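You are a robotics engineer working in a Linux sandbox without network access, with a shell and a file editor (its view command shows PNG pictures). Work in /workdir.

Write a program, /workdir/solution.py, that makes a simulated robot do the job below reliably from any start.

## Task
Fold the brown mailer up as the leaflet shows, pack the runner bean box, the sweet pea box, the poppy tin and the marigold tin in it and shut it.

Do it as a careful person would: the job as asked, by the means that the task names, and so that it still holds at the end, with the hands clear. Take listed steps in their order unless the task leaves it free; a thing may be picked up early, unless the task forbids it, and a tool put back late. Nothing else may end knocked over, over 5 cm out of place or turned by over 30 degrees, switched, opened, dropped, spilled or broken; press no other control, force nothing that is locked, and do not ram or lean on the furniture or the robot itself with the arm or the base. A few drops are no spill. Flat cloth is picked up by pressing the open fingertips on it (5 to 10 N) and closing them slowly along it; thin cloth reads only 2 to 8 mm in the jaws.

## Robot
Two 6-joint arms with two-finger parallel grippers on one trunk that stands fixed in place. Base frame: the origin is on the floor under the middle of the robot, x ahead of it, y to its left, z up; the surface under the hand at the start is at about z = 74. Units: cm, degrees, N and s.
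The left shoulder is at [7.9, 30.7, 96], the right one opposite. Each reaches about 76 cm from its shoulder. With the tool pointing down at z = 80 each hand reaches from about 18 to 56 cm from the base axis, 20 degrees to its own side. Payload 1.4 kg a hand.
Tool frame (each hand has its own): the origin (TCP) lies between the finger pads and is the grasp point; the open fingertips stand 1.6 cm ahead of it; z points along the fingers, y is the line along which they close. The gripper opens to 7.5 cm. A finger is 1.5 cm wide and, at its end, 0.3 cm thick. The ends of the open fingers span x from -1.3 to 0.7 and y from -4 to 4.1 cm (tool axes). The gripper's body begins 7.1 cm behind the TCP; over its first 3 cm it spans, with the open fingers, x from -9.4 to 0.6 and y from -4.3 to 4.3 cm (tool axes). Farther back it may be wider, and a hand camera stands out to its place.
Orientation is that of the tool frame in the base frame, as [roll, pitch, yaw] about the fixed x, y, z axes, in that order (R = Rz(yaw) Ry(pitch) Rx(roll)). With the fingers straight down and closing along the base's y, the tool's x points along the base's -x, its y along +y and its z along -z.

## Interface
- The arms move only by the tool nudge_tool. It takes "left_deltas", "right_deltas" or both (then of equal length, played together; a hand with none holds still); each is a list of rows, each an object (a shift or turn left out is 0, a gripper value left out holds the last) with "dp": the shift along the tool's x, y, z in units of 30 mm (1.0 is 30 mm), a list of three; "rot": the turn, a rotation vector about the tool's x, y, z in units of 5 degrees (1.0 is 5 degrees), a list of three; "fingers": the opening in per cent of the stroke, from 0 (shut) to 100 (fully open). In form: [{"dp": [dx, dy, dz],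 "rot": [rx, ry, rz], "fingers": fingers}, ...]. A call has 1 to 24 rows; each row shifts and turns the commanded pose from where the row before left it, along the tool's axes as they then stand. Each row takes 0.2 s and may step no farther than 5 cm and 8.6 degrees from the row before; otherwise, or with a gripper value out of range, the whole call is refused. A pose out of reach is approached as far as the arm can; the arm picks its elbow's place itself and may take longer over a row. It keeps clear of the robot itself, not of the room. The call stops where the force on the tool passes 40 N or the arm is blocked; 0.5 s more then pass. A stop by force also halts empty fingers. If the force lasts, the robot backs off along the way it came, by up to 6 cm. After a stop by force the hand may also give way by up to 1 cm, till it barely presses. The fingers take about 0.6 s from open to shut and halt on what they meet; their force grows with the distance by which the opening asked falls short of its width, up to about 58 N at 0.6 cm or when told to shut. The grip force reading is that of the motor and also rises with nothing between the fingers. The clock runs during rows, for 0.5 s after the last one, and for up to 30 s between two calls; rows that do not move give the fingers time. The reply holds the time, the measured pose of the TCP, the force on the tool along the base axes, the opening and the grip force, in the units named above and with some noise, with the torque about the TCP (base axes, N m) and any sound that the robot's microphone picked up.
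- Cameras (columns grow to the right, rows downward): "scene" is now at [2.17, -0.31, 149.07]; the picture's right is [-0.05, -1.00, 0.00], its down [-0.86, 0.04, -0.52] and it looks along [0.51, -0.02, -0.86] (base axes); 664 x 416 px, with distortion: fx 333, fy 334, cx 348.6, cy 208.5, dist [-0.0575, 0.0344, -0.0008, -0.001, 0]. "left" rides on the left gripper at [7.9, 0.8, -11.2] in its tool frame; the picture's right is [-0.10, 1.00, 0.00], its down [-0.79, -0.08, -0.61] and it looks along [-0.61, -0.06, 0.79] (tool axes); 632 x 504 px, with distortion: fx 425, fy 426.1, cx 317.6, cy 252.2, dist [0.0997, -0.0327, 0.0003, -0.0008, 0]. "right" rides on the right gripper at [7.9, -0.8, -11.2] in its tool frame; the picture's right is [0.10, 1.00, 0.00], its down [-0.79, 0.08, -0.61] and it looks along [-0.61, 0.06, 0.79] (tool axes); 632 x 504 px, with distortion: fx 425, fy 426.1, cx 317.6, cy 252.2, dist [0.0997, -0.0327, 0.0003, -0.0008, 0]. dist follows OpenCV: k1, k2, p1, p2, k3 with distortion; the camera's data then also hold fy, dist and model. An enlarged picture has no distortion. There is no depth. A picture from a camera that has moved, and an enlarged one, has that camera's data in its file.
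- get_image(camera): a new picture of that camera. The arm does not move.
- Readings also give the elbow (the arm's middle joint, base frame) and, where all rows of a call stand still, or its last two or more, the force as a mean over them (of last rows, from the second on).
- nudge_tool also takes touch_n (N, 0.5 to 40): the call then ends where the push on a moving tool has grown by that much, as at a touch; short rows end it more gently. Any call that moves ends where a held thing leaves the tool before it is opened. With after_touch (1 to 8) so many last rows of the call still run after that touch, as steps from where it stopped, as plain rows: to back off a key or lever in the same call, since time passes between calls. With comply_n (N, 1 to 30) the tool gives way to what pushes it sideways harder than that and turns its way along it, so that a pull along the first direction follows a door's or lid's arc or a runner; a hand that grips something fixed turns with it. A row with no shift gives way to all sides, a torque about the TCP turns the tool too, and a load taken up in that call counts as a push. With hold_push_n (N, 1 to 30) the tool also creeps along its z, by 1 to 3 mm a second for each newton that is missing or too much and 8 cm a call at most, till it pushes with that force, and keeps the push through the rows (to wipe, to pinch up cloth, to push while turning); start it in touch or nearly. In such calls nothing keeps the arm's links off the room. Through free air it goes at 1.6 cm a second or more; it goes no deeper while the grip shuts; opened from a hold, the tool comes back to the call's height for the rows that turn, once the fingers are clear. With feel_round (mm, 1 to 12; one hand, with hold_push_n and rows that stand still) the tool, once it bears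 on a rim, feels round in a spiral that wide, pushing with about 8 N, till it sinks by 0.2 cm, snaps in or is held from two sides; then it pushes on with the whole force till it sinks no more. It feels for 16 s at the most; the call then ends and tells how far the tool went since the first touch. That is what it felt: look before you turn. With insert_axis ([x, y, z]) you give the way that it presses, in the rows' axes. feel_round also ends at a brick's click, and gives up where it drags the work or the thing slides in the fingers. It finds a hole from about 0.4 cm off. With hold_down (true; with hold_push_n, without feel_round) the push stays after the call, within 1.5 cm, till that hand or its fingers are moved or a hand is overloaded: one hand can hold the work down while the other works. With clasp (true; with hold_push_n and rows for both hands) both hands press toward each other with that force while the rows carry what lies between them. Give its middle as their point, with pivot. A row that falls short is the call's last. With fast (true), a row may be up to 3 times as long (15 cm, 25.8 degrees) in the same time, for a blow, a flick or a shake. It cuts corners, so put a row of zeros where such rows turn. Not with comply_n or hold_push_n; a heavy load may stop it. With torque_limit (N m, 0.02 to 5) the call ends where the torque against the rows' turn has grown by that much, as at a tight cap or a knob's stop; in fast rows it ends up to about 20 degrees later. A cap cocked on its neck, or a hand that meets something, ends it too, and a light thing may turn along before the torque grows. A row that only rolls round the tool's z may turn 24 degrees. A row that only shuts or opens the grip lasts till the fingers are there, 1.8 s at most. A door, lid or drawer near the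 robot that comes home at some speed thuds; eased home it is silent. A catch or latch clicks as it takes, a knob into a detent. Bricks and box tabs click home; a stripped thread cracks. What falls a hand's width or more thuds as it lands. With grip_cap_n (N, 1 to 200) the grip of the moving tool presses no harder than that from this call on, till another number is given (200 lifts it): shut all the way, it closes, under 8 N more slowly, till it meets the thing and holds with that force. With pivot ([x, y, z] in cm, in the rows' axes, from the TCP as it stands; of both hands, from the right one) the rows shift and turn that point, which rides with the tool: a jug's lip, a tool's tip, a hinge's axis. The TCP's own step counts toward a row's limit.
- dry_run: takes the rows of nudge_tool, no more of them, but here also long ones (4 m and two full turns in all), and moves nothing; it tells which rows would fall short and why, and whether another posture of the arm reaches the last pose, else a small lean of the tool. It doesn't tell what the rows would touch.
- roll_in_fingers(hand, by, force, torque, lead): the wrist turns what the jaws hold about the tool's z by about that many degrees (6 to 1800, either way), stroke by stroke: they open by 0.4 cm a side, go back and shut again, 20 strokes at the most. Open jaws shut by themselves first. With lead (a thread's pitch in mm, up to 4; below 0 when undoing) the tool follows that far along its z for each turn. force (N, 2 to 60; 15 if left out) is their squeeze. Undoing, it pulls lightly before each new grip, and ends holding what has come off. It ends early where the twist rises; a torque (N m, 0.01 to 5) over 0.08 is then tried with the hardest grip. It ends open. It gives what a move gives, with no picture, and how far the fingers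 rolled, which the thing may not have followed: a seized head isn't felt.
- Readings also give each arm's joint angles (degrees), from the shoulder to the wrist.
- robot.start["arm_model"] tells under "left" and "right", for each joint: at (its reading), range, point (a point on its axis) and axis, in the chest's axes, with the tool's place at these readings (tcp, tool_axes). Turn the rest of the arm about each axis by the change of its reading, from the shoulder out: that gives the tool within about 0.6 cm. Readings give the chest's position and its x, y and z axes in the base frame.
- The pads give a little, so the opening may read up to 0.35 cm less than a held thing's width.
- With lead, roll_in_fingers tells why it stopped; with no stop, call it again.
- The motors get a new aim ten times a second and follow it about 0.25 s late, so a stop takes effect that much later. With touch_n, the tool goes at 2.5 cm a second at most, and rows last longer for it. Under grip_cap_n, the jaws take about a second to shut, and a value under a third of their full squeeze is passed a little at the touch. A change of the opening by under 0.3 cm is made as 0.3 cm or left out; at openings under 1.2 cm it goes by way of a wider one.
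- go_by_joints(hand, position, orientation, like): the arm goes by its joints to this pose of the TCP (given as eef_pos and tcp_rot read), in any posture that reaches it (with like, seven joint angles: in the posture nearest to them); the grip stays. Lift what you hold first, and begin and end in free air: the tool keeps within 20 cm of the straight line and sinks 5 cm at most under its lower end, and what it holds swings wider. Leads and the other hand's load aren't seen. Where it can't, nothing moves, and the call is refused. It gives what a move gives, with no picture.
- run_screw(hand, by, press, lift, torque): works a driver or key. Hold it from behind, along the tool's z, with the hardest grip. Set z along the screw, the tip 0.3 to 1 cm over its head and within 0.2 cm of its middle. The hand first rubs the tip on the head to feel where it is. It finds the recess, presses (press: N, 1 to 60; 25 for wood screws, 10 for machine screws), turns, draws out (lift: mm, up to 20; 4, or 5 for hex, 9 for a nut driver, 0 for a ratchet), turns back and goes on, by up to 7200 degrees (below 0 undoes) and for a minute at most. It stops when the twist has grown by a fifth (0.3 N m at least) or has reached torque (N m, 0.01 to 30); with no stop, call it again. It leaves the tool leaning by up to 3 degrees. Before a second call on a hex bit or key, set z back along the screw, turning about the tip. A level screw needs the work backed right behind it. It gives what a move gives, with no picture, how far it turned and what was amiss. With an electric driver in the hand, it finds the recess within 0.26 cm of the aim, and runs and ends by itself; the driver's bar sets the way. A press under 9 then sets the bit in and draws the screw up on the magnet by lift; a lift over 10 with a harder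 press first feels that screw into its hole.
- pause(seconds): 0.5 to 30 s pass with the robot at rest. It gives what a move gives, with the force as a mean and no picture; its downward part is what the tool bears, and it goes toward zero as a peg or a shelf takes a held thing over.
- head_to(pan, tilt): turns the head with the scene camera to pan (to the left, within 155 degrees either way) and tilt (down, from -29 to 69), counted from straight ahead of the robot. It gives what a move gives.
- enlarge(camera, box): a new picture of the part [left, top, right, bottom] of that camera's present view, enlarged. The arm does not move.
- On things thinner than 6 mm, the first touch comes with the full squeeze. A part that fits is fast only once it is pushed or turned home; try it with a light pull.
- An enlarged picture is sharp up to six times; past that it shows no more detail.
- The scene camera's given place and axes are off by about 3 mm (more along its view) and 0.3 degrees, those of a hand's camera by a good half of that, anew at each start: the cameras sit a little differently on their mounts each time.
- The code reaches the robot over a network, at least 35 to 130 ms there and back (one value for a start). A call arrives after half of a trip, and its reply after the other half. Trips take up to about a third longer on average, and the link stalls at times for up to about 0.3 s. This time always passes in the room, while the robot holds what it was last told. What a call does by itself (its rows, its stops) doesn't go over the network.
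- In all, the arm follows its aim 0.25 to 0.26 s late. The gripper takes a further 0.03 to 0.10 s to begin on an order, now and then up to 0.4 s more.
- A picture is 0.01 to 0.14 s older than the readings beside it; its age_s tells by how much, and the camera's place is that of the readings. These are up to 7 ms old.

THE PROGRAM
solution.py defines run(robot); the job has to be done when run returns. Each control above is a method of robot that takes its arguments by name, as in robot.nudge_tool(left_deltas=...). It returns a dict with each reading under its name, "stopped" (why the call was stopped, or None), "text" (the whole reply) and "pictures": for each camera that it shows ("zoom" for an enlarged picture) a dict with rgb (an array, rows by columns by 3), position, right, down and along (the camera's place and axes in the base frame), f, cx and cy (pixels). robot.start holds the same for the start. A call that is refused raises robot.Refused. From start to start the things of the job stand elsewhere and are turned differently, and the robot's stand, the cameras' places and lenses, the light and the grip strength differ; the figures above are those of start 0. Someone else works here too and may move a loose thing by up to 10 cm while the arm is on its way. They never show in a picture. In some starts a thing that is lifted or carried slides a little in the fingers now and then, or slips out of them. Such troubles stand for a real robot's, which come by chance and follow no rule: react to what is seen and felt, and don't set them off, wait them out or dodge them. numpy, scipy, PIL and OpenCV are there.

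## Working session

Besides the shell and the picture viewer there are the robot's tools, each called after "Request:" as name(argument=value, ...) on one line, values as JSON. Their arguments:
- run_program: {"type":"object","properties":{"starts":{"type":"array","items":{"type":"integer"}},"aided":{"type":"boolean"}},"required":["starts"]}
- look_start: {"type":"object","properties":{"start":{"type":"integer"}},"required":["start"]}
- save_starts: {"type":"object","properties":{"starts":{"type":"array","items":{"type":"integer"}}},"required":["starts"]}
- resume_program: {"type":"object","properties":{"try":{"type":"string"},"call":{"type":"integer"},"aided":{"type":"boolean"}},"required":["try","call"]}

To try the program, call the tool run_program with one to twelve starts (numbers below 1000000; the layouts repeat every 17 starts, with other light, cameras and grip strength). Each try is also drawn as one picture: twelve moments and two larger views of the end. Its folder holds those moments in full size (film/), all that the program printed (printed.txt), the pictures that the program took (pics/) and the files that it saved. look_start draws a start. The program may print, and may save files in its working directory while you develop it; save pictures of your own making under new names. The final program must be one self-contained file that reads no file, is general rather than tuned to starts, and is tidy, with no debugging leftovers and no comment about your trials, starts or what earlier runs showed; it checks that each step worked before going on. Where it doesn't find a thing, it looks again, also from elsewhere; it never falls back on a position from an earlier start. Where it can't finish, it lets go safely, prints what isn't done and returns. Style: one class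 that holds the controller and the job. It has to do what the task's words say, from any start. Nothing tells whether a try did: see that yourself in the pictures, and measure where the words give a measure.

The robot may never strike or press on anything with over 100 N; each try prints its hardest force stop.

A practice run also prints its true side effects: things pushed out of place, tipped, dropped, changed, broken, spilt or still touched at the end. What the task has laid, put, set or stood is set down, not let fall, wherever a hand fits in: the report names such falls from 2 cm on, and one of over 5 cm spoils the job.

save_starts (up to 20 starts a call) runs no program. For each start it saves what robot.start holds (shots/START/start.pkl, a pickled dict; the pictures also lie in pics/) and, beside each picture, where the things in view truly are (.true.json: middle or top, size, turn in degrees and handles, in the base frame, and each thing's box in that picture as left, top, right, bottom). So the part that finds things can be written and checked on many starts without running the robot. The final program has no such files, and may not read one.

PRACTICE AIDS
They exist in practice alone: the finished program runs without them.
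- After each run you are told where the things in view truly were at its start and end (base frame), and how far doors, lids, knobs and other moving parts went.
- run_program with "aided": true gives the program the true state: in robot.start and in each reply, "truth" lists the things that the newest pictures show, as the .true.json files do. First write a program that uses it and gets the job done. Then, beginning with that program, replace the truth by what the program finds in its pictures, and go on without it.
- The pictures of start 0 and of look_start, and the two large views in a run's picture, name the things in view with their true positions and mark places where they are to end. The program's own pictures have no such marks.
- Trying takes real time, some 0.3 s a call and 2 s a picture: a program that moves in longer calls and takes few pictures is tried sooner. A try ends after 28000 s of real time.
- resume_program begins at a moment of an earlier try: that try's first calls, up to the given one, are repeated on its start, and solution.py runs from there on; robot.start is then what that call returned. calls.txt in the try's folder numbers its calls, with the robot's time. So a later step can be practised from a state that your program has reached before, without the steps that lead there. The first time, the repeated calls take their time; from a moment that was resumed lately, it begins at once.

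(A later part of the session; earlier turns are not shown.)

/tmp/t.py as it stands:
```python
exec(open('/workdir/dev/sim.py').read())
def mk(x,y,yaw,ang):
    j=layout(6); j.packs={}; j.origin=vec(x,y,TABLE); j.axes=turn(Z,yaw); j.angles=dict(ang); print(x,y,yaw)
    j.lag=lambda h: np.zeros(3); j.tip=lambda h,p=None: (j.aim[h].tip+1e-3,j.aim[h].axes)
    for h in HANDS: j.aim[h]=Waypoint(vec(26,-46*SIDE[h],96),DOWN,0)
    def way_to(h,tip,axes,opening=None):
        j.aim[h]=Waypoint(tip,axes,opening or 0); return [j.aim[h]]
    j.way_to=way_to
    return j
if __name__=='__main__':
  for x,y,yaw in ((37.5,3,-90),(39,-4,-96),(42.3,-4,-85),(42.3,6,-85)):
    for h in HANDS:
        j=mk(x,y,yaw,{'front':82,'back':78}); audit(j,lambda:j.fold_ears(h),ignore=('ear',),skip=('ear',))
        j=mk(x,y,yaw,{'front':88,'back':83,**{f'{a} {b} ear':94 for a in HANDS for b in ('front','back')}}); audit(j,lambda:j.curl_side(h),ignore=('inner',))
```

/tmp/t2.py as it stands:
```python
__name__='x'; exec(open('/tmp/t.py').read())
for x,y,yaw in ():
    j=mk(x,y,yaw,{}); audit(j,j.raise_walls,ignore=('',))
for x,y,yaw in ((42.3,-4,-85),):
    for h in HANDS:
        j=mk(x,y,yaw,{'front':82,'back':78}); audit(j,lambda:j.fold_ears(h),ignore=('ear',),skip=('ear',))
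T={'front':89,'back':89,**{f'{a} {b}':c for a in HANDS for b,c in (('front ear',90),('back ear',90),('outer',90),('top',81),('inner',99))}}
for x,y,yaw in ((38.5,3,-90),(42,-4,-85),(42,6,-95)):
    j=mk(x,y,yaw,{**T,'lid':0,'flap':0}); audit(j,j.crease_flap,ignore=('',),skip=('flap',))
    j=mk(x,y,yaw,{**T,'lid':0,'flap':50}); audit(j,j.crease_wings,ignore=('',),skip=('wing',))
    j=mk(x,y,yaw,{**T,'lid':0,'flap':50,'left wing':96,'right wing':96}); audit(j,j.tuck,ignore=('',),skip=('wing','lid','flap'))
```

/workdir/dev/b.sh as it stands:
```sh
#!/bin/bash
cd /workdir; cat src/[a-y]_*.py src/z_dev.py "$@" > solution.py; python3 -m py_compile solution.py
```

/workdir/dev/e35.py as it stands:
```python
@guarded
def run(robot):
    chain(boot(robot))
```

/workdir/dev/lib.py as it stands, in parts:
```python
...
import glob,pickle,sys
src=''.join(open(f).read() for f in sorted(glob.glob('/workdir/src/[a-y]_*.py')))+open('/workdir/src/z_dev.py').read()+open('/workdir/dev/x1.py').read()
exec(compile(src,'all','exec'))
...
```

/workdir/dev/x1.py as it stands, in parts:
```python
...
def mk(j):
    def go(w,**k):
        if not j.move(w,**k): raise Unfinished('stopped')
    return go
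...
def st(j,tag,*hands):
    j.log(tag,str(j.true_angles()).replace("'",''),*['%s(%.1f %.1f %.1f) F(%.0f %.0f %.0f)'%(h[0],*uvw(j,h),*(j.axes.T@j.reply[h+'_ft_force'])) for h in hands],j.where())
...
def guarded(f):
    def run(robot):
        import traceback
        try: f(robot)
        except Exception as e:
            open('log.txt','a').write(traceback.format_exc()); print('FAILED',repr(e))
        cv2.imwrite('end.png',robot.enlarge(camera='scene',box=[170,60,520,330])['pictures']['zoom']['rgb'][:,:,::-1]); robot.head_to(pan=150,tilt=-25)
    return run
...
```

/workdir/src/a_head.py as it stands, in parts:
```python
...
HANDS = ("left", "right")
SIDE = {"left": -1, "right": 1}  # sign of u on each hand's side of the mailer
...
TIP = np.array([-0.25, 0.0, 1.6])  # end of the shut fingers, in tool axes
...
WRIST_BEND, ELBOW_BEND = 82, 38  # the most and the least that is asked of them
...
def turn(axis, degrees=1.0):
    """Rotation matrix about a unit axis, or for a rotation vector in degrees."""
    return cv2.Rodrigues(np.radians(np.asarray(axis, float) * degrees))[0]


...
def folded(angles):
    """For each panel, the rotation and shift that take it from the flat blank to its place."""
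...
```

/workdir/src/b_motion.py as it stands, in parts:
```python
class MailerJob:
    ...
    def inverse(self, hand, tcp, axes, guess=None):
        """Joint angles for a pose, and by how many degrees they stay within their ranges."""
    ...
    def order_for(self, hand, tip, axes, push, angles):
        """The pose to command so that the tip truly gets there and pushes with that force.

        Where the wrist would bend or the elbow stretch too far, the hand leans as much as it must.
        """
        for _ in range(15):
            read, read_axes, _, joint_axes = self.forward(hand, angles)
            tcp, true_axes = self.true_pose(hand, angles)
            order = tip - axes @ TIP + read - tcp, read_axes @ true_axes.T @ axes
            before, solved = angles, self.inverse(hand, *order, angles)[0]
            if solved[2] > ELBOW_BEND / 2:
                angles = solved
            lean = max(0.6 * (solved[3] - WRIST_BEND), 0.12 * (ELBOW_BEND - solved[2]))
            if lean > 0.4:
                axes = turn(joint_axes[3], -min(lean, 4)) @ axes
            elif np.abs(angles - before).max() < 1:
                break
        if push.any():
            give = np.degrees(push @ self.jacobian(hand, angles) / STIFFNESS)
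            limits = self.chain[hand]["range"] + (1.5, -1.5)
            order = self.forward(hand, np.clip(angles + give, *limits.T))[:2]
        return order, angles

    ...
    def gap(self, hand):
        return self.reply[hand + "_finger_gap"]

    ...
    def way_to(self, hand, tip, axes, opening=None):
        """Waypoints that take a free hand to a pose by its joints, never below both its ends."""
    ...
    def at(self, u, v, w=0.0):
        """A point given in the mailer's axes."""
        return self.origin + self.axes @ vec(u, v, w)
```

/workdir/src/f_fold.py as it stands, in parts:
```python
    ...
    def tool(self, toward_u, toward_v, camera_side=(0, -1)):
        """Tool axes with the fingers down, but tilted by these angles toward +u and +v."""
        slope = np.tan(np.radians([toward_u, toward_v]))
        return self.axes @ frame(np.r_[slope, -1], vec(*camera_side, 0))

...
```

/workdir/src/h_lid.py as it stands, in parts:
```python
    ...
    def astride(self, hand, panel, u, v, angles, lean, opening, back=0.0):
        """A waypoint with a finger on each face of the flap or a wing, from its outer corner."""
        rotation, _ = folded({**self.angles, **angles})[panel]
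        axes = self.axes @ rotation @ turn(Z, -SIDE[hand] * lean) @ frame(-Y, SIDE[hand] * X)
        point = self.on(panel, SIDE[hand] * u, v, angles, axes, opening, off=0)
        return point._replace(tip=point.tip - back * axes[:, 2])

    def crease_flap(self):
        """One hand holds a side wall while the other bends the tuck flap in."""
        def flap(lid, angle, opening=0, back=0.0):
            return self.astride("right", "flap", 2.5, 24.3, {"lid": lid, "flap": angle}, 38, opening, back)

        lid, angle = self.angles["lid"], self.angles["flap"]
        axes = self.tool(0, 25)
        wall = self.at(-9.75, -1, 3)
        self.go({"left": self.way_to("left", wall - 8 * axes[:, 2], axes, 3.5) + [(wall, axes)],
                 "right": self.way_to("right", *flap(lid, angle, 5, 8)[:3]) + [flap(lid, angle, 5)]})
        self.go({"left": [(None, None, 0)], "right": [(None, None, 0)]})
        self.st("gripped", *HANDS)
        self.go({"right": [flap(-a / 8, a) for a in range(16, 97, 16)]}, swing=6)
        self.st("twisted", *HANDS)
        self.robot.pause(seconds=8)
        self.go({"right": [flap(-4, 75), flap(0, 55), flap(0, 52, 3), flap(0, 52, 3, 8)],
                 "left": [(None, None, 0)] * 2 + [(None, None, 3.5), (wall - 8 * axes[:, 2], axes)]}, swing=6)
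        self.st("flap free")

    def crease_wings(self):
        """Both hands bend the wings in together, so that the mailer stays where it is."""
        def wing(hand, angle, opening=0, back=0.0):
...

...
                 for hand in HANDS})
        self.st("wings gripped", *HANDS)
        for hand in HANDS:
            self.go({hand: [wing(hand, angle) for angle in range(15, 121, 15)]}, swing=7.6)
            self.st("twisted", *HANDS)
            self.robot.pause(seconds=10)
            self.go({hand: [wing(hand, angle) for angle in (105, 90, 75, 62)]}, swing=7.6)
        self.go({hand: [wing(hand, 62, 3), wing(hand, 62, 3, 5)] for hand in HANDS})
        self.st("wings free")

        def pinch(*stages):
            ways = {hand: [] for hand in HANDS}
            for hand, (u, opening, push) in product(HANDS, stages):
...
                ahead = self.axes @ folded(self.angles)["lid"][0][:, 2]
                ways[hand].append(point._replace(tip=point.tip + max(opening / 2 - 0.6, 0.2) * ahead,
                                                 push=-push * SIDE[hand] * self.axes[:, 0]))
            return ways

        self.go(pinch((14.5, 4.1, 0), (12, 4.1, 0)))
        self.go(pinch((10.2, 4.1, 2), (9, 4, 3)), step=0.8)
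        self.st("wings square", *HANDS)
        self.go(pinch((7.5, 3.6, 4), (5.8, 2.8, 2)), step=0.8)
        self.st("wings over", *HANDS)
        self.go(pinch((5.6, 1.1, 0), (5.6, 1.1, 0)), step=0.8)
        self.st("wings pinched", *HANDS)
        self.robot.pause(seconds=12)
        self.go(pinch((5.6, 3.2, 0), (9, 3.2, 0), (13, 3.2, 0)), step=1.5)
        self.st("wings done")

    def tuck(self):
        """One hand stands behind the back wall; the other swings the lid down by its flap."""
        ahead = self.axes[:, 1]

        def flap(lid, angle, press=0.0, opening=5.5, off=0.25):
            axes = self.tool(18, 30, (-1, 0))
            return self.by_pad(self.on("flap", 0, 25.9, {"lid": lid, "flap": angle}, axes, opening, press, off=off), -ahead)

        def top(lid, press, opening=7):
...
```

View /workdir/pics/a.png

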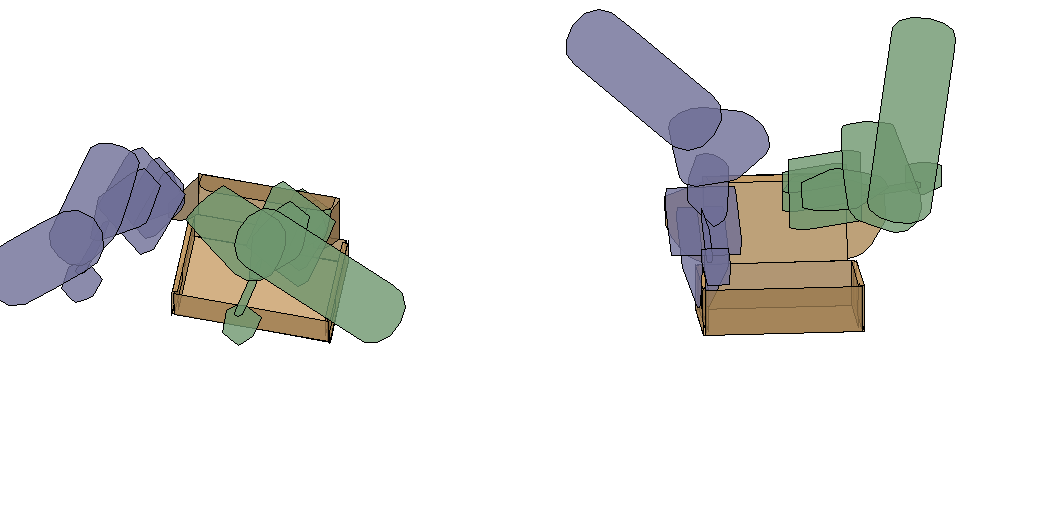

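```bash
cd /workdir && ls runs/072_start15/end.png; python3 - <<'E'
p='src/h_lid.py'; s=open(p).read()
a=s.index("    def crease_wings"); b=s.index("    def tuck")
s=s[:a]+'''    def crease_wings(self):
        """While one hand holds the lid by a wing, the other bends its wing in and pinches it flat."""
        def wing(hand, angle, opening=0, back=0.0):
            return self.astride(hand, f"{hand} wing", 11.7, 17.5, {f"{hand} wing": angle}, 60, opening, back)

        def lid(hand, u, opening, push=0.0):
            point = self.astride(hand, "lid", u, 17, {}, 63, opening)
            ahead = self.axes @ folded(self.angles)["lid"][0][:, 2]
            return point._replace(tip=point.tip + max(opening / 2 - 0.6, 0.2) * ahead,
                                  push=-push * SIDE[hand] * self.axes[:, 0])

        self.go({hand: self.way_to(hand, *wing(hand, 0, 5, 4.5)[:3]) + [wing(hand, 0, 5), wing(hand, 0)]
                 for hand in HANDS})
        self.st("wings gripped", *HANDS)
        for hand in HANDS:
            self.go({hand: [wing(hand, angle) for angle in range(15, 121, 15)]}, swing=7.6)
            self.st("twisted", *HANDS)
            self.robot.pause(seconds=10)
            self.go({hand: [wing(hand, angle) for angle in (105, 90, 75, 62)]}, swing=7.6)
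            self.go({hand: [wing(hand, 62, 3), wing(hand, 62, 3, 5), lid(hand, 14.5, 4.1), lid(hand, 12.5, 4.1)]})
            self.st("wing free", hand)
            self.go({hand: [lid(hand, *stage) for stage in (
                (10.2, 4.1, 2), (9, 4, 3), (7.5, 3.6, 4), (5.8, 2.8, 2), (5.6, 1.1), (5.6, 1.1))]}, step=0.8)
            self.st("wing pinched %.2f" % self.gap(hand), *HANDS)
        self.robot.pause(seconds=12)
        self.go({hand: [lid(hand, u, 3.2) for u in (5.6, 9, 13)] for hand in HANDS}, step=1.5)
        self.st("wings done")

'''+s[b:]
s=s.replace('"flap", 2.5, 24.3,','"flap", 4, 24.3,').replace("axes = self.tool(0, 25)\n        wall = self.at(-9.75, -1, 3)","axes = self.tool(0, 32)\n        wall = self.at(-9.75, -1.5, 3)")
open(p,'w').write(s)
p='dev/x1.py'; s=open(p).read()
s=s.replace("; robot.head_to(pan=150,tilt=-25)","")
open(p,'w').write(s)
E
dev/b.sh dev/x1.py dev/e35.py; python3 /tmp/t2.py 2>&1 | cut -c1-200 | uniq | tail -n +4
```

```text
runs/072_start15/end.png
38.5 3 -90
  > self.go({"left": self.way_to("left", wall - 8 | l cam/plate 0.5@1/4
  > self.go({"right": [flap(-a / 8, a) for a in r | r margin 2.6@18/18
38.5 3 -90
  > self.go({"right": self.way_to("right", stop(u | r body/back 0.5@8/8, r body/rbe 0.6@8/8, r body/ro 0.5@8/8
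42 -4 -85
  > self.go({"left": self.way_to("left", wall - 8 | l cam/plate 2.7@1/4
  > self.go({"right": [flap(-a / 8, a) for a in r | r margin 1.6@18/18
42 -4 -85
  > self.go({"right": self.way_to("right", stop(u | r elbow 37.6@4/8, r body/back 0.5@8/8, r body/rbe 0.5@8/8, r body/ro 0.5@8/8
42 6 -95
  > self.go({"right": self.way_to("right", stop(u | r body/back 0.5@8/8, r body/rbe 0.6@8/8, r body/ro 0.5@8/8
```

```bash
cd /workdir && sed -i 's/axes = self.tool(0, 32)/axes = self.tool(0, 26)/; s/wall - 8 \* axes\[:, 2\]/wall + 6 * Z/g' src/h_lid.py && dev/b.sh dev/x1.py dev/e35.py; cat > /tmp/t3.py <<'E'
__name__='x'; exec(open('/tmp/t.py').read())
T={'front':89,'back':89,'lid':0,'flap':0}
for x,y,yaw in ((38.5,3,-90),(42,-4,-85),(42,6,-95)):
  j=mk(x,y,yaw,T)
  for lean in (30,38,48,58):
    for a,back in ((0,6),(0,0),(50,0),(96,0)):
        w=j.astride('right','flap',4,24.3,{'flap':a,'lid':-a/8},lean,0,back); q,m=j.inverse('right',w.tip-w.axes@TIP,w.axes); print(lean,a,q.round().astype(int),round(m),end=' | ' if a<96 else '\n')
E
python3 /tmp/t3.py 2>&1 | cut -c1-260
```

```text
38.5 3 -90
30 0 [ 28  36  55  75  63 -59] 13 | 30 0 [ 31  38  64  62  64 -55] 26 | 30 50 [ 42  11 120  -2  91 -61] 55 | 30 96 [ 48  34 143 -80 108 -85] 8
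38 0 [ 24  30  67  66  55 -60] 22 | 38 0 [ 28  33  74  53  57 -55] 35 | 38 50 [ 38  10 125  -9  81 -63] 50 | 38 96 [ 44  33 145 -83  95 -85] 5
48 0 [ 20  26  80  55  45 -62] 33 | 48 0 [ 25  29  84  42  47 -55] 45 | 48 50 [ 33  10 129 -17  68 -64] 46 | 48 96 [ 38  34 147 -86  79 -86] 2
58 0 [ 15  23  90  44  35 -62] 33 | 58 0 [ 22  27  94  29  38 -52] 36 | 58 50 [ 28  12 132 -26  55 -65] 43 | 58 96 [ 31  35 146 -87  63 -86] 1
42 -4 -85
30 0 [ 18  47  35  91  61 -75] -3 | 30 0 [ 22  44  54  74  61 -71] 14 | 30 50 [ 28  10 122  -1  76 -73] 45 | 30 96 [ 31  32 147 -83  86 -87] 5
38 0 [ 14  43  47  85  52 -79] 3 | 38 0 [ 19  41  61  69  53 -73] 19 | 38 50 [ 23  10 123  -4  65 -75] 43 | 38 96 [ 26  33 147 -84  73 -87] 4
48 0 [ 10  40  56  80  42 -83] 8 | 48 0 [ 15  39  68  63  43 -75] 25 | 48 50 [ 18  12 124  -8  52 -78] 40 | 48 96 [ 20  34 145 -84  57 -88] 4
58 0 [  6  41  62  78  32 -89] 10 | 58 0 [ 12  38  73  58  33 -77] 30 | 58 50 [ 14  16 124 -11  39 -79] 37 | 58 96 [ 15  36 142 -82  42 -88] 6
42 6 -95
30 0 [ 29  48  35  80  65 -52] 8 | 30 0 [ 32  48  46  67  66 -49] 21 | 30 50 [ 43  20 109   1  96 -57] 61 | 30 96 [ 49  38 130 -72 114 -84] 16
38 0 [ 26  37  57  65  58 -53] 23 | 38 0 [ 30  41  62  54  59 -48] 34 | 38 50 [ 40  18 115  -7  87 -59] 59 | 38 96 [ 45  37 134 -76 102 -84] 12
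48 0 [ 22  30  74  50  48 -53] 38 | 48 0 [ 27  35  76  39  50 -47] 48 | 48 50 [ 36  17 120 -17  74 -60] 55 | 48 96 [ 40  37 136 -79  87 -85] 9
58 0 [ 18  26  87  35  38 -51] 36 | 58 0 [ 24  31  88  23  42 -43] 40 | 58 50 [ 31  19 124 -26  62 -61] 51 | 58 96 [ 35  38 137 -81  72 -85] 7
```

```bash
cd /workdir && python3 - <<'E'
p='src/b_motion.py'; s=open(p).read()
s=s.replace('''            lean = max(0.6 * (solved[3] - WRIST_BEND), 0.12 * (ELBOW_BEND - solved[2]))
            if lean > 0.4:
                axes = turn(joint_axes[3], -min(lean, 4)) @ axes
''','''            lean = (0.6 * (solved[3] - np.clip(solved[3], -WRIST_BEND, WRIST_BEND))
                    + 0.12 * max(ELBOW_BEND - solved[2], 0))
            if abs(lean) > 0.4:
                axes = turn(joint_axes[3], -np.clip(lean, -4, 4)) @ axes
''')
open(p,'w').write(s)
p='src/h_lid.py'; s=open(p).read()
s=s.replace('"flap": angle}, 38,','"flap": angle}, 45,').replace("for a in range(16, 97, 16)","for a in range(15, 91, 15)").replace("flap(lid, angle, 5, 8)[:3]","flap(lid, angle, 5, 6)[:3]").replace("self.robot.pause(seconds=8)","self.robot.pause(seconds=14)")
open(p,'w').write(s)
E
dev/b.sh dev/x1.py dev/e35.py
```

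```text
(no output)
```

Request:
run_program(starts=[13,11,1,7], aided=true)

```text
start 13: the program ran to its end; ended at 331 s after 190 calls; force stops 0; side effects: seed mailer is still touched; picture: runs/073_start13/film.png
truly, at the start (base frame, cm): brown mailer middle [27.0, 11.5, 74.1], turned -123.0 degrees; runner bean box middle [42.6, 44.3, 75.0], turned -136.0 degrees; brown mailer inside top [27.3, 11.3, 74.3], turned -123.0 degrees; sweet pea box middle [31.2, 42.4, 74.9], turned -174.0 degrees; poppy tin middle [41.3, -24.1, 74.8], turned -62.0 degrees; marigold tin middle [23.2, -31.4, 74.8], turned -159.0 degrees; brown mailer right back ear middle [27.4, -3.3, 74.1], turned to 0.0 degrees (shut 90.0, open 0.0); brown mailer right outer wall middle [19.9, 0.6, 74.1], turned to -0.0 degrees (shut 90.0, open 0.0); brown mailer right lid wing middle [35.2, -7.1, 74.1], turned to 0.0 degrees (shut 90.0, open 0.0); brown mailer right wall top middle [18.1, -2.1, 74.1], turned to 0.0 degrees (shut 90.0, open 0.0); brown mailer right inner wall middle [16.4, -4.8, 74.1], turned to 0.0 degrees (shut 90.0, open 0.0); brown mailer back wall middle [34.2, 6.8, 74.1], turned to -0.0 degrees (shut 90.0, open 0.0); brown mailer left front ear middle [26.6, 26.4, 74.1], turned to -0.0 degrees (shut 90.0, open 0.0); brown mailer lid middle [41.2, 2.3, 74.1], turned to -0.0 degrees (shut 90.0, open 0.0); brown mailer left outer wall middle [34.1, 22.4, 74.1], turned to -0.0 degrees (shut 90.0, open 0.0); brown mailer left wall top middle [35.8, 25.1, 74.1], turned to 0.0 degrees (shut 90.0, open 0.0)
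truly, at the end (base frame, cm): brown mailer middle [30.2, -6.5, 74.1], turned 149.0 degrees; runner bean box middle [42.6, 44.3, 75.0], turned -136.0 degrees; brown mailer inside top [30.0, -6.8, 74.3], turned 149.0 degrees; sweet pea box middle [32.4, 54.7, 74.9], turned -137.0 degrees; poppy tin middle [51.6, -39.4, 74.8], turned -12.0 degrees; marigold tin middle [37.9, -43.3, 74.8], turned -143.0 degrees; brown mailer front wall middle [33.5, -0.9, 76.9], turned to 72.7 degrees (shut 90.0, open 0.0); brown mailer left front ear middle [44.0, -7.3, 76.8], turned to 1.3 degrees (shut 90.0, open 0.0); brown mailer left outer wall middle [41.3, -13.2, 74.2], turned to 0.3 degrees (shut 90.0, open 0.0); brown mailer back wall middle [25.8, -13.8, 74.9], turned to 15.1 degrees (shut 90.0, open 0.0); brown mailer right front ear middle [23.1, 5.4, 76.8], turned to -1.2 degrees (shut 90.0, open 0.0); brown mailer left wall top middle [44.1, -14.9, 74.2], turned to -0.2 degrees (shut 90.0, open 0.0); brown mailer left back ear middle [36.4, -19.9, 74.9], turned to 0.1 degrees (shut 90.0, open 0.0); brown mailer left inner wall middle [46.8, -16.5, 74.2], turned to -0.1 degrees (shut 90.0, open 0.0); brown mailer lid middle [21.6, -20.7, 76.9], turned to -1.7 degrees (shut 90.0, open 0.0); brown mailer left lid wing middle [31.1, -26.5, 77.0], turned to 1.1 degrees (shut 90.0, open 0.0)
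truly, parts that move: brown mailer right back ear turns from 90 (shut) to 0 (open) degrees: 0 at the start, 0 to 0.1 on the way, 0.1 at the end; brown mailer right outer wall turns from 90 (shut) to 0 (open) degrees: -0 at the start, -0 to 1.1 on the way, 0.2 at the end; brown mailer right lid wing turns from 90 (shut) to 0 (open) degrees: 0 at the start, 0 to 0 on the way, 0 at the end; brown mailer right wall top turns from 90 (shut) to 0 (open) degrees: 0 at the start, 0 to 0 on the way, 0 at the end; brown mailer right inner wall turns from 90 (shut) to 0 (open) degrees: 0 at the start, 0 to 0 on the way, 0 at the end; brown mailer back wall turns from 90 (shut) to 0 (open) degrees: -0 at the start, -0 to 41.6 on the way, 15.1 at the end; brown mailer left front ear turns from 90 (shut) to 0 (open) degrees: -0 at the start, -1.1 to 1.4 on the way, 1.3 at the end; brown mailer lid turns from 90 (shut) to 0 (open) degrees: -0 at the start, -1.7 to 0.9 on the way, -1.7 at the end
FAILED Unfinished('a move was cut short')

start 11: the program ran to its end; ended at 568 s after 284 calls; force stops 1, the hardest at 40 N; side effects: seed mailer is still touched; seed mailer left side is still touched; seed mailer left inner is still touched; picture: runs/073_start11/film.png
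truly, at the start (base frame, cm): brown mailer middle [55.2, -15.1, 74.1], turned 109.0 degrees; brown mailer inside top [54.8, -15.3, 74.3], turned 109.0 degrees; sweet pea box middle [40.6, 11.4, 74.9], turned 163.0 degrees; poppy tin middle [64.3, -47.7, 74.8], turned 128.0 degrees; marigold tin middle [50.9, -40.0, 74.8], turned -94.0 degrees; brown mailer right lid wing middle [35.4, -10.3, 74.1], turned to 0.0 degrees (shut 90.0, open 0.0); brown mailer right back ear middle [43.2, -6.3, 74.1], turned to 0.0 degrees (shut 90.0, open 0.0); brown mailer right inner wall middle [48.8, 3.2, 74.1], turned to 0.0 degrees (shut 90.0, open 0.0); brown mailer right wall top middle [49.8, 0.2, 74.1], turned to 0.0 degrees (shut 90.0, open 0.0); brown mailer right outer wall middle [50.9, -2.9, 74.1], turned to -0.0 degrees (shut 90.0, open 0.0); brown mailer lid middle [39.1, -20.7, 74.1], turned to -0.0 degrees (shut 90.0, open 0.0); brown mailer tuck flap middle [31.6, -23.3, 74.1], turned to -0.0 degrees (shut 90.0, open 0.0); brown mailer back wall middle [47.1, -17.9, 74.1], turned to -0.0 degrees (shut 90.0, open 0.0); brown mailer right front ear middle [59.1, -0.8, 74.1], turned to -0.0 degrees (shut 90.0, open 0.0); brown mailer left lid wing middle [42.7, -31.2, 74.1], turned to 0.0 degrees (shut 90.0, open 0.0); brown mailer left back ear middle [51.2, -29.5, 74.1], turned to 0.0 degrees (shut 90.0, open 0.0)
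truly, at the end (base frame, cm): brown mailer middle [40.8, -3.6, 74.2], turned -90.0 degrees; runner bean box middle [54.1, 38.6, 75.0], turned 2.0 degrees; brown mailer inside top [41.2, -3.6, 74.3], turned -90.0 degrees; poppy tin middle [64.3, -47.7, 74.8], turned 128.0 degrees; brown mailer left outer wall middle [40.8, 6.5, 77.1], turned to 90.0 degrees (shut 90.0, open 0.0); brown mailer left inner wall middle [40.8, 5.9, 77.3], turned to 110.6 degrees (shut 90.0, open 0.0); brown mailer left front ear middle [37.5, 6.2, 77.0], turned to 89.6 degrees (shut 90.0, open 0.0); brown mailer front wall middle [35.0, -3.6, 77.0], turned to 87.6 degrees (shut 90.0, open 0.0); brown mailer left wall top middle [40.8, 6.2, 80.1], turned to 69.5 degrees (shut 90.0, open 0.0); brown mailer back wall middle [46.5, -3.6, 77.1], turned to 87.9 degrees (shut 90.0, open 0.0); brown mailer right inner wall middle [40.8, -13.0, 77.2], turned to 99.9 degrees (shut 90.0, open 0.0); brown mailer right front ear middle [37.5, -13.4, 77.0], turned to 89.5 degrees (shut 90.0, open 0.0); brown mailer right outer wall middle [40.8, -13.7, 77.1], turned to 89.6 degrees (shut 90.0, open 0.0); brown mailer right wall top middle [40.8, -13.4, 80.0], turned to 79.3 degrees (shut 90.0, open 0.0); brown mailer right back ear middle [44.1, -13.3, 77.0], turned to 89.5 degrees (shut 90.0, open 0.0); brown mailer left lid wing middle [46.8, 7.5, 85.5], turned to 0.8 degrees (shut 90.0, open 0.0)
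truly, parts that move: brown mailer right lid wing turns from 90 (shut) to 0 (open) degrees: 0 at the start, 0 to 1 on the way, 0.1 at the end; brown mailer right back ear turns from 90 (shut) to 0 (open) degrees: 0 at the start, -16.9 to 155.1 on the way, 89.5 at the end; brown mailer right inner wall turns from 90 (shut) to 0 (open) degrees: 0 at the start, 0 to 111.2 on the way, 99.9 at the end; brown mailer right wall top turns from 90 (shut) to 0 (open) degrees: 0 at the start, 0 to 94.1 on the way, 79.3 at the end; brown mailer right outer wall turns from 90 (shut) to 0 (open) degrees: -0 at the start, -0 to 90.9 on the way, 89.6 at the end; brown mailer lid turns from 90 (shut) to 0 (open) degrees: -0 at the start, -0.1 to 1.1 on the way, 0.3 at the end; brown mailer tuck flap turns from 90 (shut) to 0 (open) degrees: -0 at the start, -0 to 1.2 on the way, 1.1 at the end; brown mailer back wall turns from 90 (shut) to 0 (open) degrees: -0 at the start, -0 to 143.7 on the way, 87.9 at the end
FAILED Unfinished('a move was cut short')

start 1: the program ran to its end; ended at 820 s after 412 calls; force stops 1, the hardest at 40 N; side effects: none; picture: runs/073_start1/film.png
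truly, at the start (base frame, cm): brown mailer middle [47.0, 2.0, 74.1], turned 14.0 degrees; runner bean box middle [57.6, 47.5, 75.0], turned 133.0 degrees; brown mailer inside top [46.9, 2.4, 74.3], turned 14.0 degrees; sweet pea box middle [44.0, 52.1, 74.9], turned -102.0 degrees; poppy tin middle [45.6, -21.2, 74.8], turned 118.0 degrees; marigold tin middle [64.3, -13.4, 74.8], turned -31.0 degrees; brown mailer left lid wing middle [32.2, 16.0, 74.1], turned to 0.0 degrees (shut 90.0, open 0.0); brown mailer left back ear middle [33.1, 7.3, 74.1], turned to 0.0 degrees (shut 90.0, open 0.0); brown mailer lid middle [43.0, 18.5, 74.1], turned to -0.0 degrees (shut 90.0, open 0.0); brown mailer tuck flap middle [41.1, 26.3, 74.1], turned to -0.0 degrees (shut 90.0, open 0.0); brown mailer back wall middle [45.0, 10.3, 74.1], turned to -0.0 degrees (shut 90.0, open 0.0); brown mailer left outer wall middle [34.3, -1.0, 74.1], turned to -0.0 degrees (shut 90.0, open 0.0); brown mailer left wall top middle [31.2, -1.8, 74.1], turned to -0.0 degrees (shut 90.0, open 0.0); brown mailer left inner wall middle [28.1, -2.5, 74.1], turned to -0.0 degrees (shut 90.0, open 0.0); brown mailer right lid wing middle [53.8, 21.1, 74.1], turned to 0.0 degrees (shut 90.0, open 0.0); brown mailer left front ear middle [37.1, -9.0, 74.1], turned to -0.0 degrees (shut 90.0, open 0.0)
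truly, at the end (base frame, cm): brown mailer middle [41.8, 6.6, 74.1], turned -93.0 degrees; sweet pea box middle [42.2, 3.5, 75.2], turned 174.0 degrees; brown mailer left wall top middle [42.3, 16.4, 80.0], turned to 80.3 degrees (shut 90.0, open 0.0); brown mailer left outer wall middle [42.3, 16.7, 77.1], turned to 89.6 degrees (shut 90.0, open 0.0); brown mailer left inner wall middle [42.3, 16.0, 77.2], turned to 98.9 degrees (shut 90.0, open 0.0); brown mailer front wall middle [36.1, 7.0, 77.0], turned to 89.2 degrees (shut 90.0, open 0.0)
truly, parts that move: brown mailer left lid wing turns from 90 (shut) to 0 (open) degrees: 0 at the start, 0 to 165.6 on the way, 98.2 at the end; brown mailer left back ear turns from 90 (shut) to 0 (open) degrees: 0 at the start, -20 to 160.8 on the way, 89.6 at the end; brown mailer lid turns from 90 (shut) to 0 (open) degrees: -0 at the start, -7.2 to 91.2 on the way, 91.2 at the end; brown mailer tuck flap turns from 90 (shut) to 0 (open) degrees: -0 at the start, -0 to 116.5 on the way, 88.3 at the end; brown mailer back wall turns from 90 (shut) to 0 (open) degrees: -0 at the start, -0 to 144.8 on the way, 91.2 at the end; brown mailer left outer wall turns from 90 (shut) to 0 (open) degrees: -0 at the start, -0 to 90.6 on the way, 89.6 at the end; brown mailer left wall top turns from 90 (shut) to 0 (open) degrees: -0 at the start, -0 to 99.2 on the way, 80.3 at the end; brown mailer left inner wall turns from 90 (shut) to 0 (open) degrees: -0 at the start, -0 to 108.5 on the way, 98.9 at the end

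start 7: the program ran to its end; ended at 479 s after 248 calls; force stops 1, the hardest at 40 N; side effects: seed mailer is still touched; picture: runs/073_start7/film.png
truly, at the start (base frame, cm): brown mailer middle [46.2, -4.8, 74.1], turned -161.0 degrees; runner bean box middle [40.8, 14.5, 75.0], turned 20.0 degrees; brown mailer inside top [46.3, -5.2, 74.3], turned -161.0 degrees; sweet pea box middle [44.5, 27.7, 74.9], turned 178.0 degrees; poppy tin middle [39.0, -46.4, 74.8], turned 137.0 degrees; marigold tin middle [35.0, -33.7, 74.8], turned -121.0 degrees; brown mailer right back ear middle [37.3, -16.7, 74.1], turned to 0.0 degrees (shut 90.0, open 0.0); brown mailer right lid wing middle [41.2, -24.5, 74.1], turned to 0.0 degrees (shut 90.0, open 0.0); brown mailer right front ear middle [31.9, -0.8, 74.1], turned to -0.0 degrees (shut 90.0, open 0.0); brown mailer right inner wall middle [27.8, -11.1, 74.1], turned to 0.0 degrees (shut 90.0, open 0.0); brown mailer right wall top middle [30.8, -10.1, 74.1], turned to 0.0 degrees (shut 90.0, open 0.0); brown mailer right outer wall middle [33.9, -9.0, 74.1], turned to -0.0 degrees (shut 90.0, open 0.0); brown mailer front wall middle [43.4, 3.2, 74.1], turned to 0.0 degrees (shut 90.0, open 0.0); brown mailer lid middle [51.6, -20.9, 74.1], turned to -0.0 degrees (shut 90.0, open 0.0); brown mailer back wall middle [48.9, -12.9, 74.1], turned to -0.0 degrees (shut 90.0, open 0.0); brown mailer tuck flap middle [54.2, -28.5, 74.1], turned to -0.0 degrees (shut 90.0, open 0.0)
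truly, at the end (base frame, cm): brown mailer middle [40.7, -3.6, 74.1], turned -91.0 degrees; runner bean box middle [53.8, 38.7, 75.0], turned 11.0 degrees; poppy tin middle [39.0, -46.4, 74.8], turned 137.0 degrees; marigold tin middle [49.3, -54.7, 74.8], turned 151.0 degrees; brown mailer front wall middle [34.8, -3.5, 77.0], turned to 84.5 degrees (shut 90.0, open 0.0); brown mailer right inner wall middle [40.4, -22.9, 75.1], turned to 14.8 degrees (shut 90.0, open 0.0); brown mailer right wall top middle [40.4, -19.8, 74.2], turned to 2.6 degrees (shut 90.0, open 0.0); brown mailer back wall middle [46.6, -3.7, 77.1], turned to 84.7 degrees (shut 90.0, open 0.0); brown mailer left front ear middle [37.4, 5.7, 77.1], turned to 101.3 degrees (shut 90.0, open 0.0); brown mailer right front ear middle [37.1, -13.1, 77.1], turned to 95.0 degrees (shut 90.0, open 0.0); brown mailer right outer wall middle [40.5, -16.6, 74.2], turned to 0.4 degrees (shut 90.0, open 0.0); brown mailer left back ear middle [44.3, 5.8, 77.1], turned to 96.0 degrees (shut 90.0, open 0.0); brown mailer right back ear middle [43.9, -13.3, 77.1], turned to 91.3 degrees (shut 90.0, open 0.0); brown mailer lid middle [47.3, -3.7, 85.4], turned to 0.8 degrees (shut 90.0, open 0.0); brown mailer left outer wall middle [40.9, 9.4, 74.2], turned to 0.4 degrees (shut 90.0, open 0.0); brown mailer left wall top middle [41.0, 12.6, 74.2], turned to 0.1 degrees (shut 90.0, open 0.0)
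truly, parts that move: brown mailer right back ear turns from 90 (shut) to 0 (open) degrees: 0 at the start, -17 to 152.9 on the way, 91.3 at the end; brown mailer right lid wing turns from 90 (shut) to 0 (open) degrees: 0 at the start, 0 to 0.1 on the way, 0.1 at the end; brown mailer right front ear turns from 90 (shut) to 0 (open) degrees: -0 at the start, -10.2 to 159 on the way, 95 at the end; brown mailer right inner wall turns from 90 (shut) to 0 (open) degrees: 0 at the start, 0 to 36.3 on the way, 14.8 at the end; brown mailer right wall top turns from 90 (shut) to 0 (open) degrees: 0 at the start, 0 to 15.1 on the way, 2.6 at the end; brown mailer right outer wall turns from 90 (shut) to 0 (open) degrees: -0 at the start, -0 to 1.9 on the way, 0.4 at the end; brown mailer front wall turns from 90 (shut) to 0 (open) degrees: 0 at the start, 0 to 141.2 on the way, 84.5 at the end; brown mailer lid turns from 90 (shut) to 0 (open) degrees: -0 at the start, -0.3 to 1.3 on the way, 0.8 at the end
FAILED Unfinished('a move was cut short')
```

```bash
cd /workdir && cp -r src bak/src_073 && wc -l src/*.py && cat dev/lg.sh && cat dev/x1.py && cat dev/e35.py
```

```text
  228 src/a_head.py
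  317 src/b_motion.py
  199 src/c_vision.py
  233 src/d_packs.py
   84 src/e_slide.py
  247 src/f_fold.py
   42 src/g_pack.py
   89 src/h_lid.py
   69 src/z_dev.py
 1508 total
#!/bin/bash
# lg.sh RUN pattern-from  n   : log from the line matching the pattern
cd /workdir; for d in runs/$1; do echo "== $d"; grep -v "^  \|^Traceback\| route " $d/log.txt | sed -n "/$2/,\$p" | head -${3:-40} | sed 's/np.float64//g; s/array//g; s/CHECKPOINT/CK/' | cut -c1-${4:-170}; grep -A1 "^  File" $d/log.txt | grep -o "line [0-9]*, in .*" | tail -4 | tr '\n' ';'; echo; done
def boot(robot):
    j=MailerJob.fresh(robot); j.robot.head_to(pan=0,tilt=62); j.move({h:[(None,None,0)] for h in HANDS}); j.park(); j.survey(); j.find_blank()
    for h in HANDS: j.calibrate(h)
    j.scene(); j.save('cal'); return j
def sync(j):
    m=j.truth['brown mailer']; j.origin=vec(*m['centre'][:2],TABLE); j.axes=turn(Z,m['yaw'])
def lean(toward,deg,x): return frame(-Z*cos(deg)+toward*sin(deg),x)
def pad(p,R,out,opening):
    y=R[:,1]*np.sign(R[:,1]@out); return (p-y*opening/2,R,opening)
def margins(j,hand,way):
    return [round(j.inverse(hand,w[0]-w[1]@TIP,w[1])[1]) for w in way]
def mk(j):
    def go(w,**k):
        if not j.move(w,**k): raise Unfinished('stopped')
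    return go
def uvw(j,h): return j.axes.T@(j.tip(h)[0]-j.origin)
def st(j,tag,*hands):
    j.log(tag,str(j.true_angles()).replace("'",''),*['%s(%.1f %.1f %.1f) F(%.0f %.0f %.0f)'%(h[0],*uvw(j,h),*(j.axes.T@j.reply[h+'_ft_force'])) for h in hands],j.where())
def arc(H,D,a,r,R=None,o=None,Fn=0,Fr=0,off=0,up=Z):
    d=D*cos(a)+up*sin(a); n=-D*sin(a)+up*cos(a)
    return (H+r*d-off*n,R,o,Fn*n-Fr*d)
def packs(j):
    j.log(*['%s %s/%.0f%s'%(k[:3],np.round(t['centre'],1),t['yaw'],' tilt %d'%t['tilt'] if t['tilt'] else '') for k,t in j.truth.items() if k in PACKS],j.where())
def guarded(f):
    def run(robot):
        import traceback
        try: f(robot)
        except Exception as e:
            open('log.txt','a').write(traceback.format_exc()); print('FAILED',repr(e))
        cv2.imwrite('end.png',robot.enlarge(camera='scene',box=[170,60,520,330])['pictures']['zoom']['rgb'][:,:,::-1])
    return run
def to_B(j):
    for _ in range(4):
        if np.linalg.norm(j.origin-j.facing_place())<2 and abs(wrap(turn_of(j.axes)[2]+90))<6: break
        j.carry(j.facing_place(),-90); j.park(); j.peek('carried')
def look(j,tag): j.park(); j.peek(tag)
def stages(j):
    def ears():
        for h,o in zip(HANDS[::-1],HANDS):
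            j.pin_floor(o,2*SIDE[o]); j.fold_ears(h); j.unpin(o); look(j,'ears')
    def side1():
        j.pin_floor('left',1,22); j.square_walls('right'); j.curl_side('right'); j.roll_side('right'); j.unpin('left'); look(j,'side1')
    def side2():
        j.pin_floor('right',-1,22); j.curl_side('left'); j.roll_side('left'); j.unpin('right'); look(j,'side2')
    return dict(clear=lambda:(j.clear_table(),packs(j)), A=lambda:(j.place_blank(),j.log('placed',j.origin,turn_of(j.axes)[2],j.where())),
        walls=lambda:(j.raise_walls(),look(j,'walls')), B=lambda:to_B(j), ears=ears, side1=side1, side2=side2, pack=j.pack,
        flap=lambda:(j.crease_flap(),look(j,'flap')), wings=lambda:(j.crease_wings(),look(j,'wings')), shut=lambda:(j.tuck(),look(j,'shut')))
def chain(j,after=None,until=None):
    S=stages(j); names=list(S)
    for n in names[names.index(after)+1 if after else 0:names.index(until)+1 if until else None]:
        S[n](); j.save(n)
@guarded
def run(robot):
    chain(boot(robot))
```

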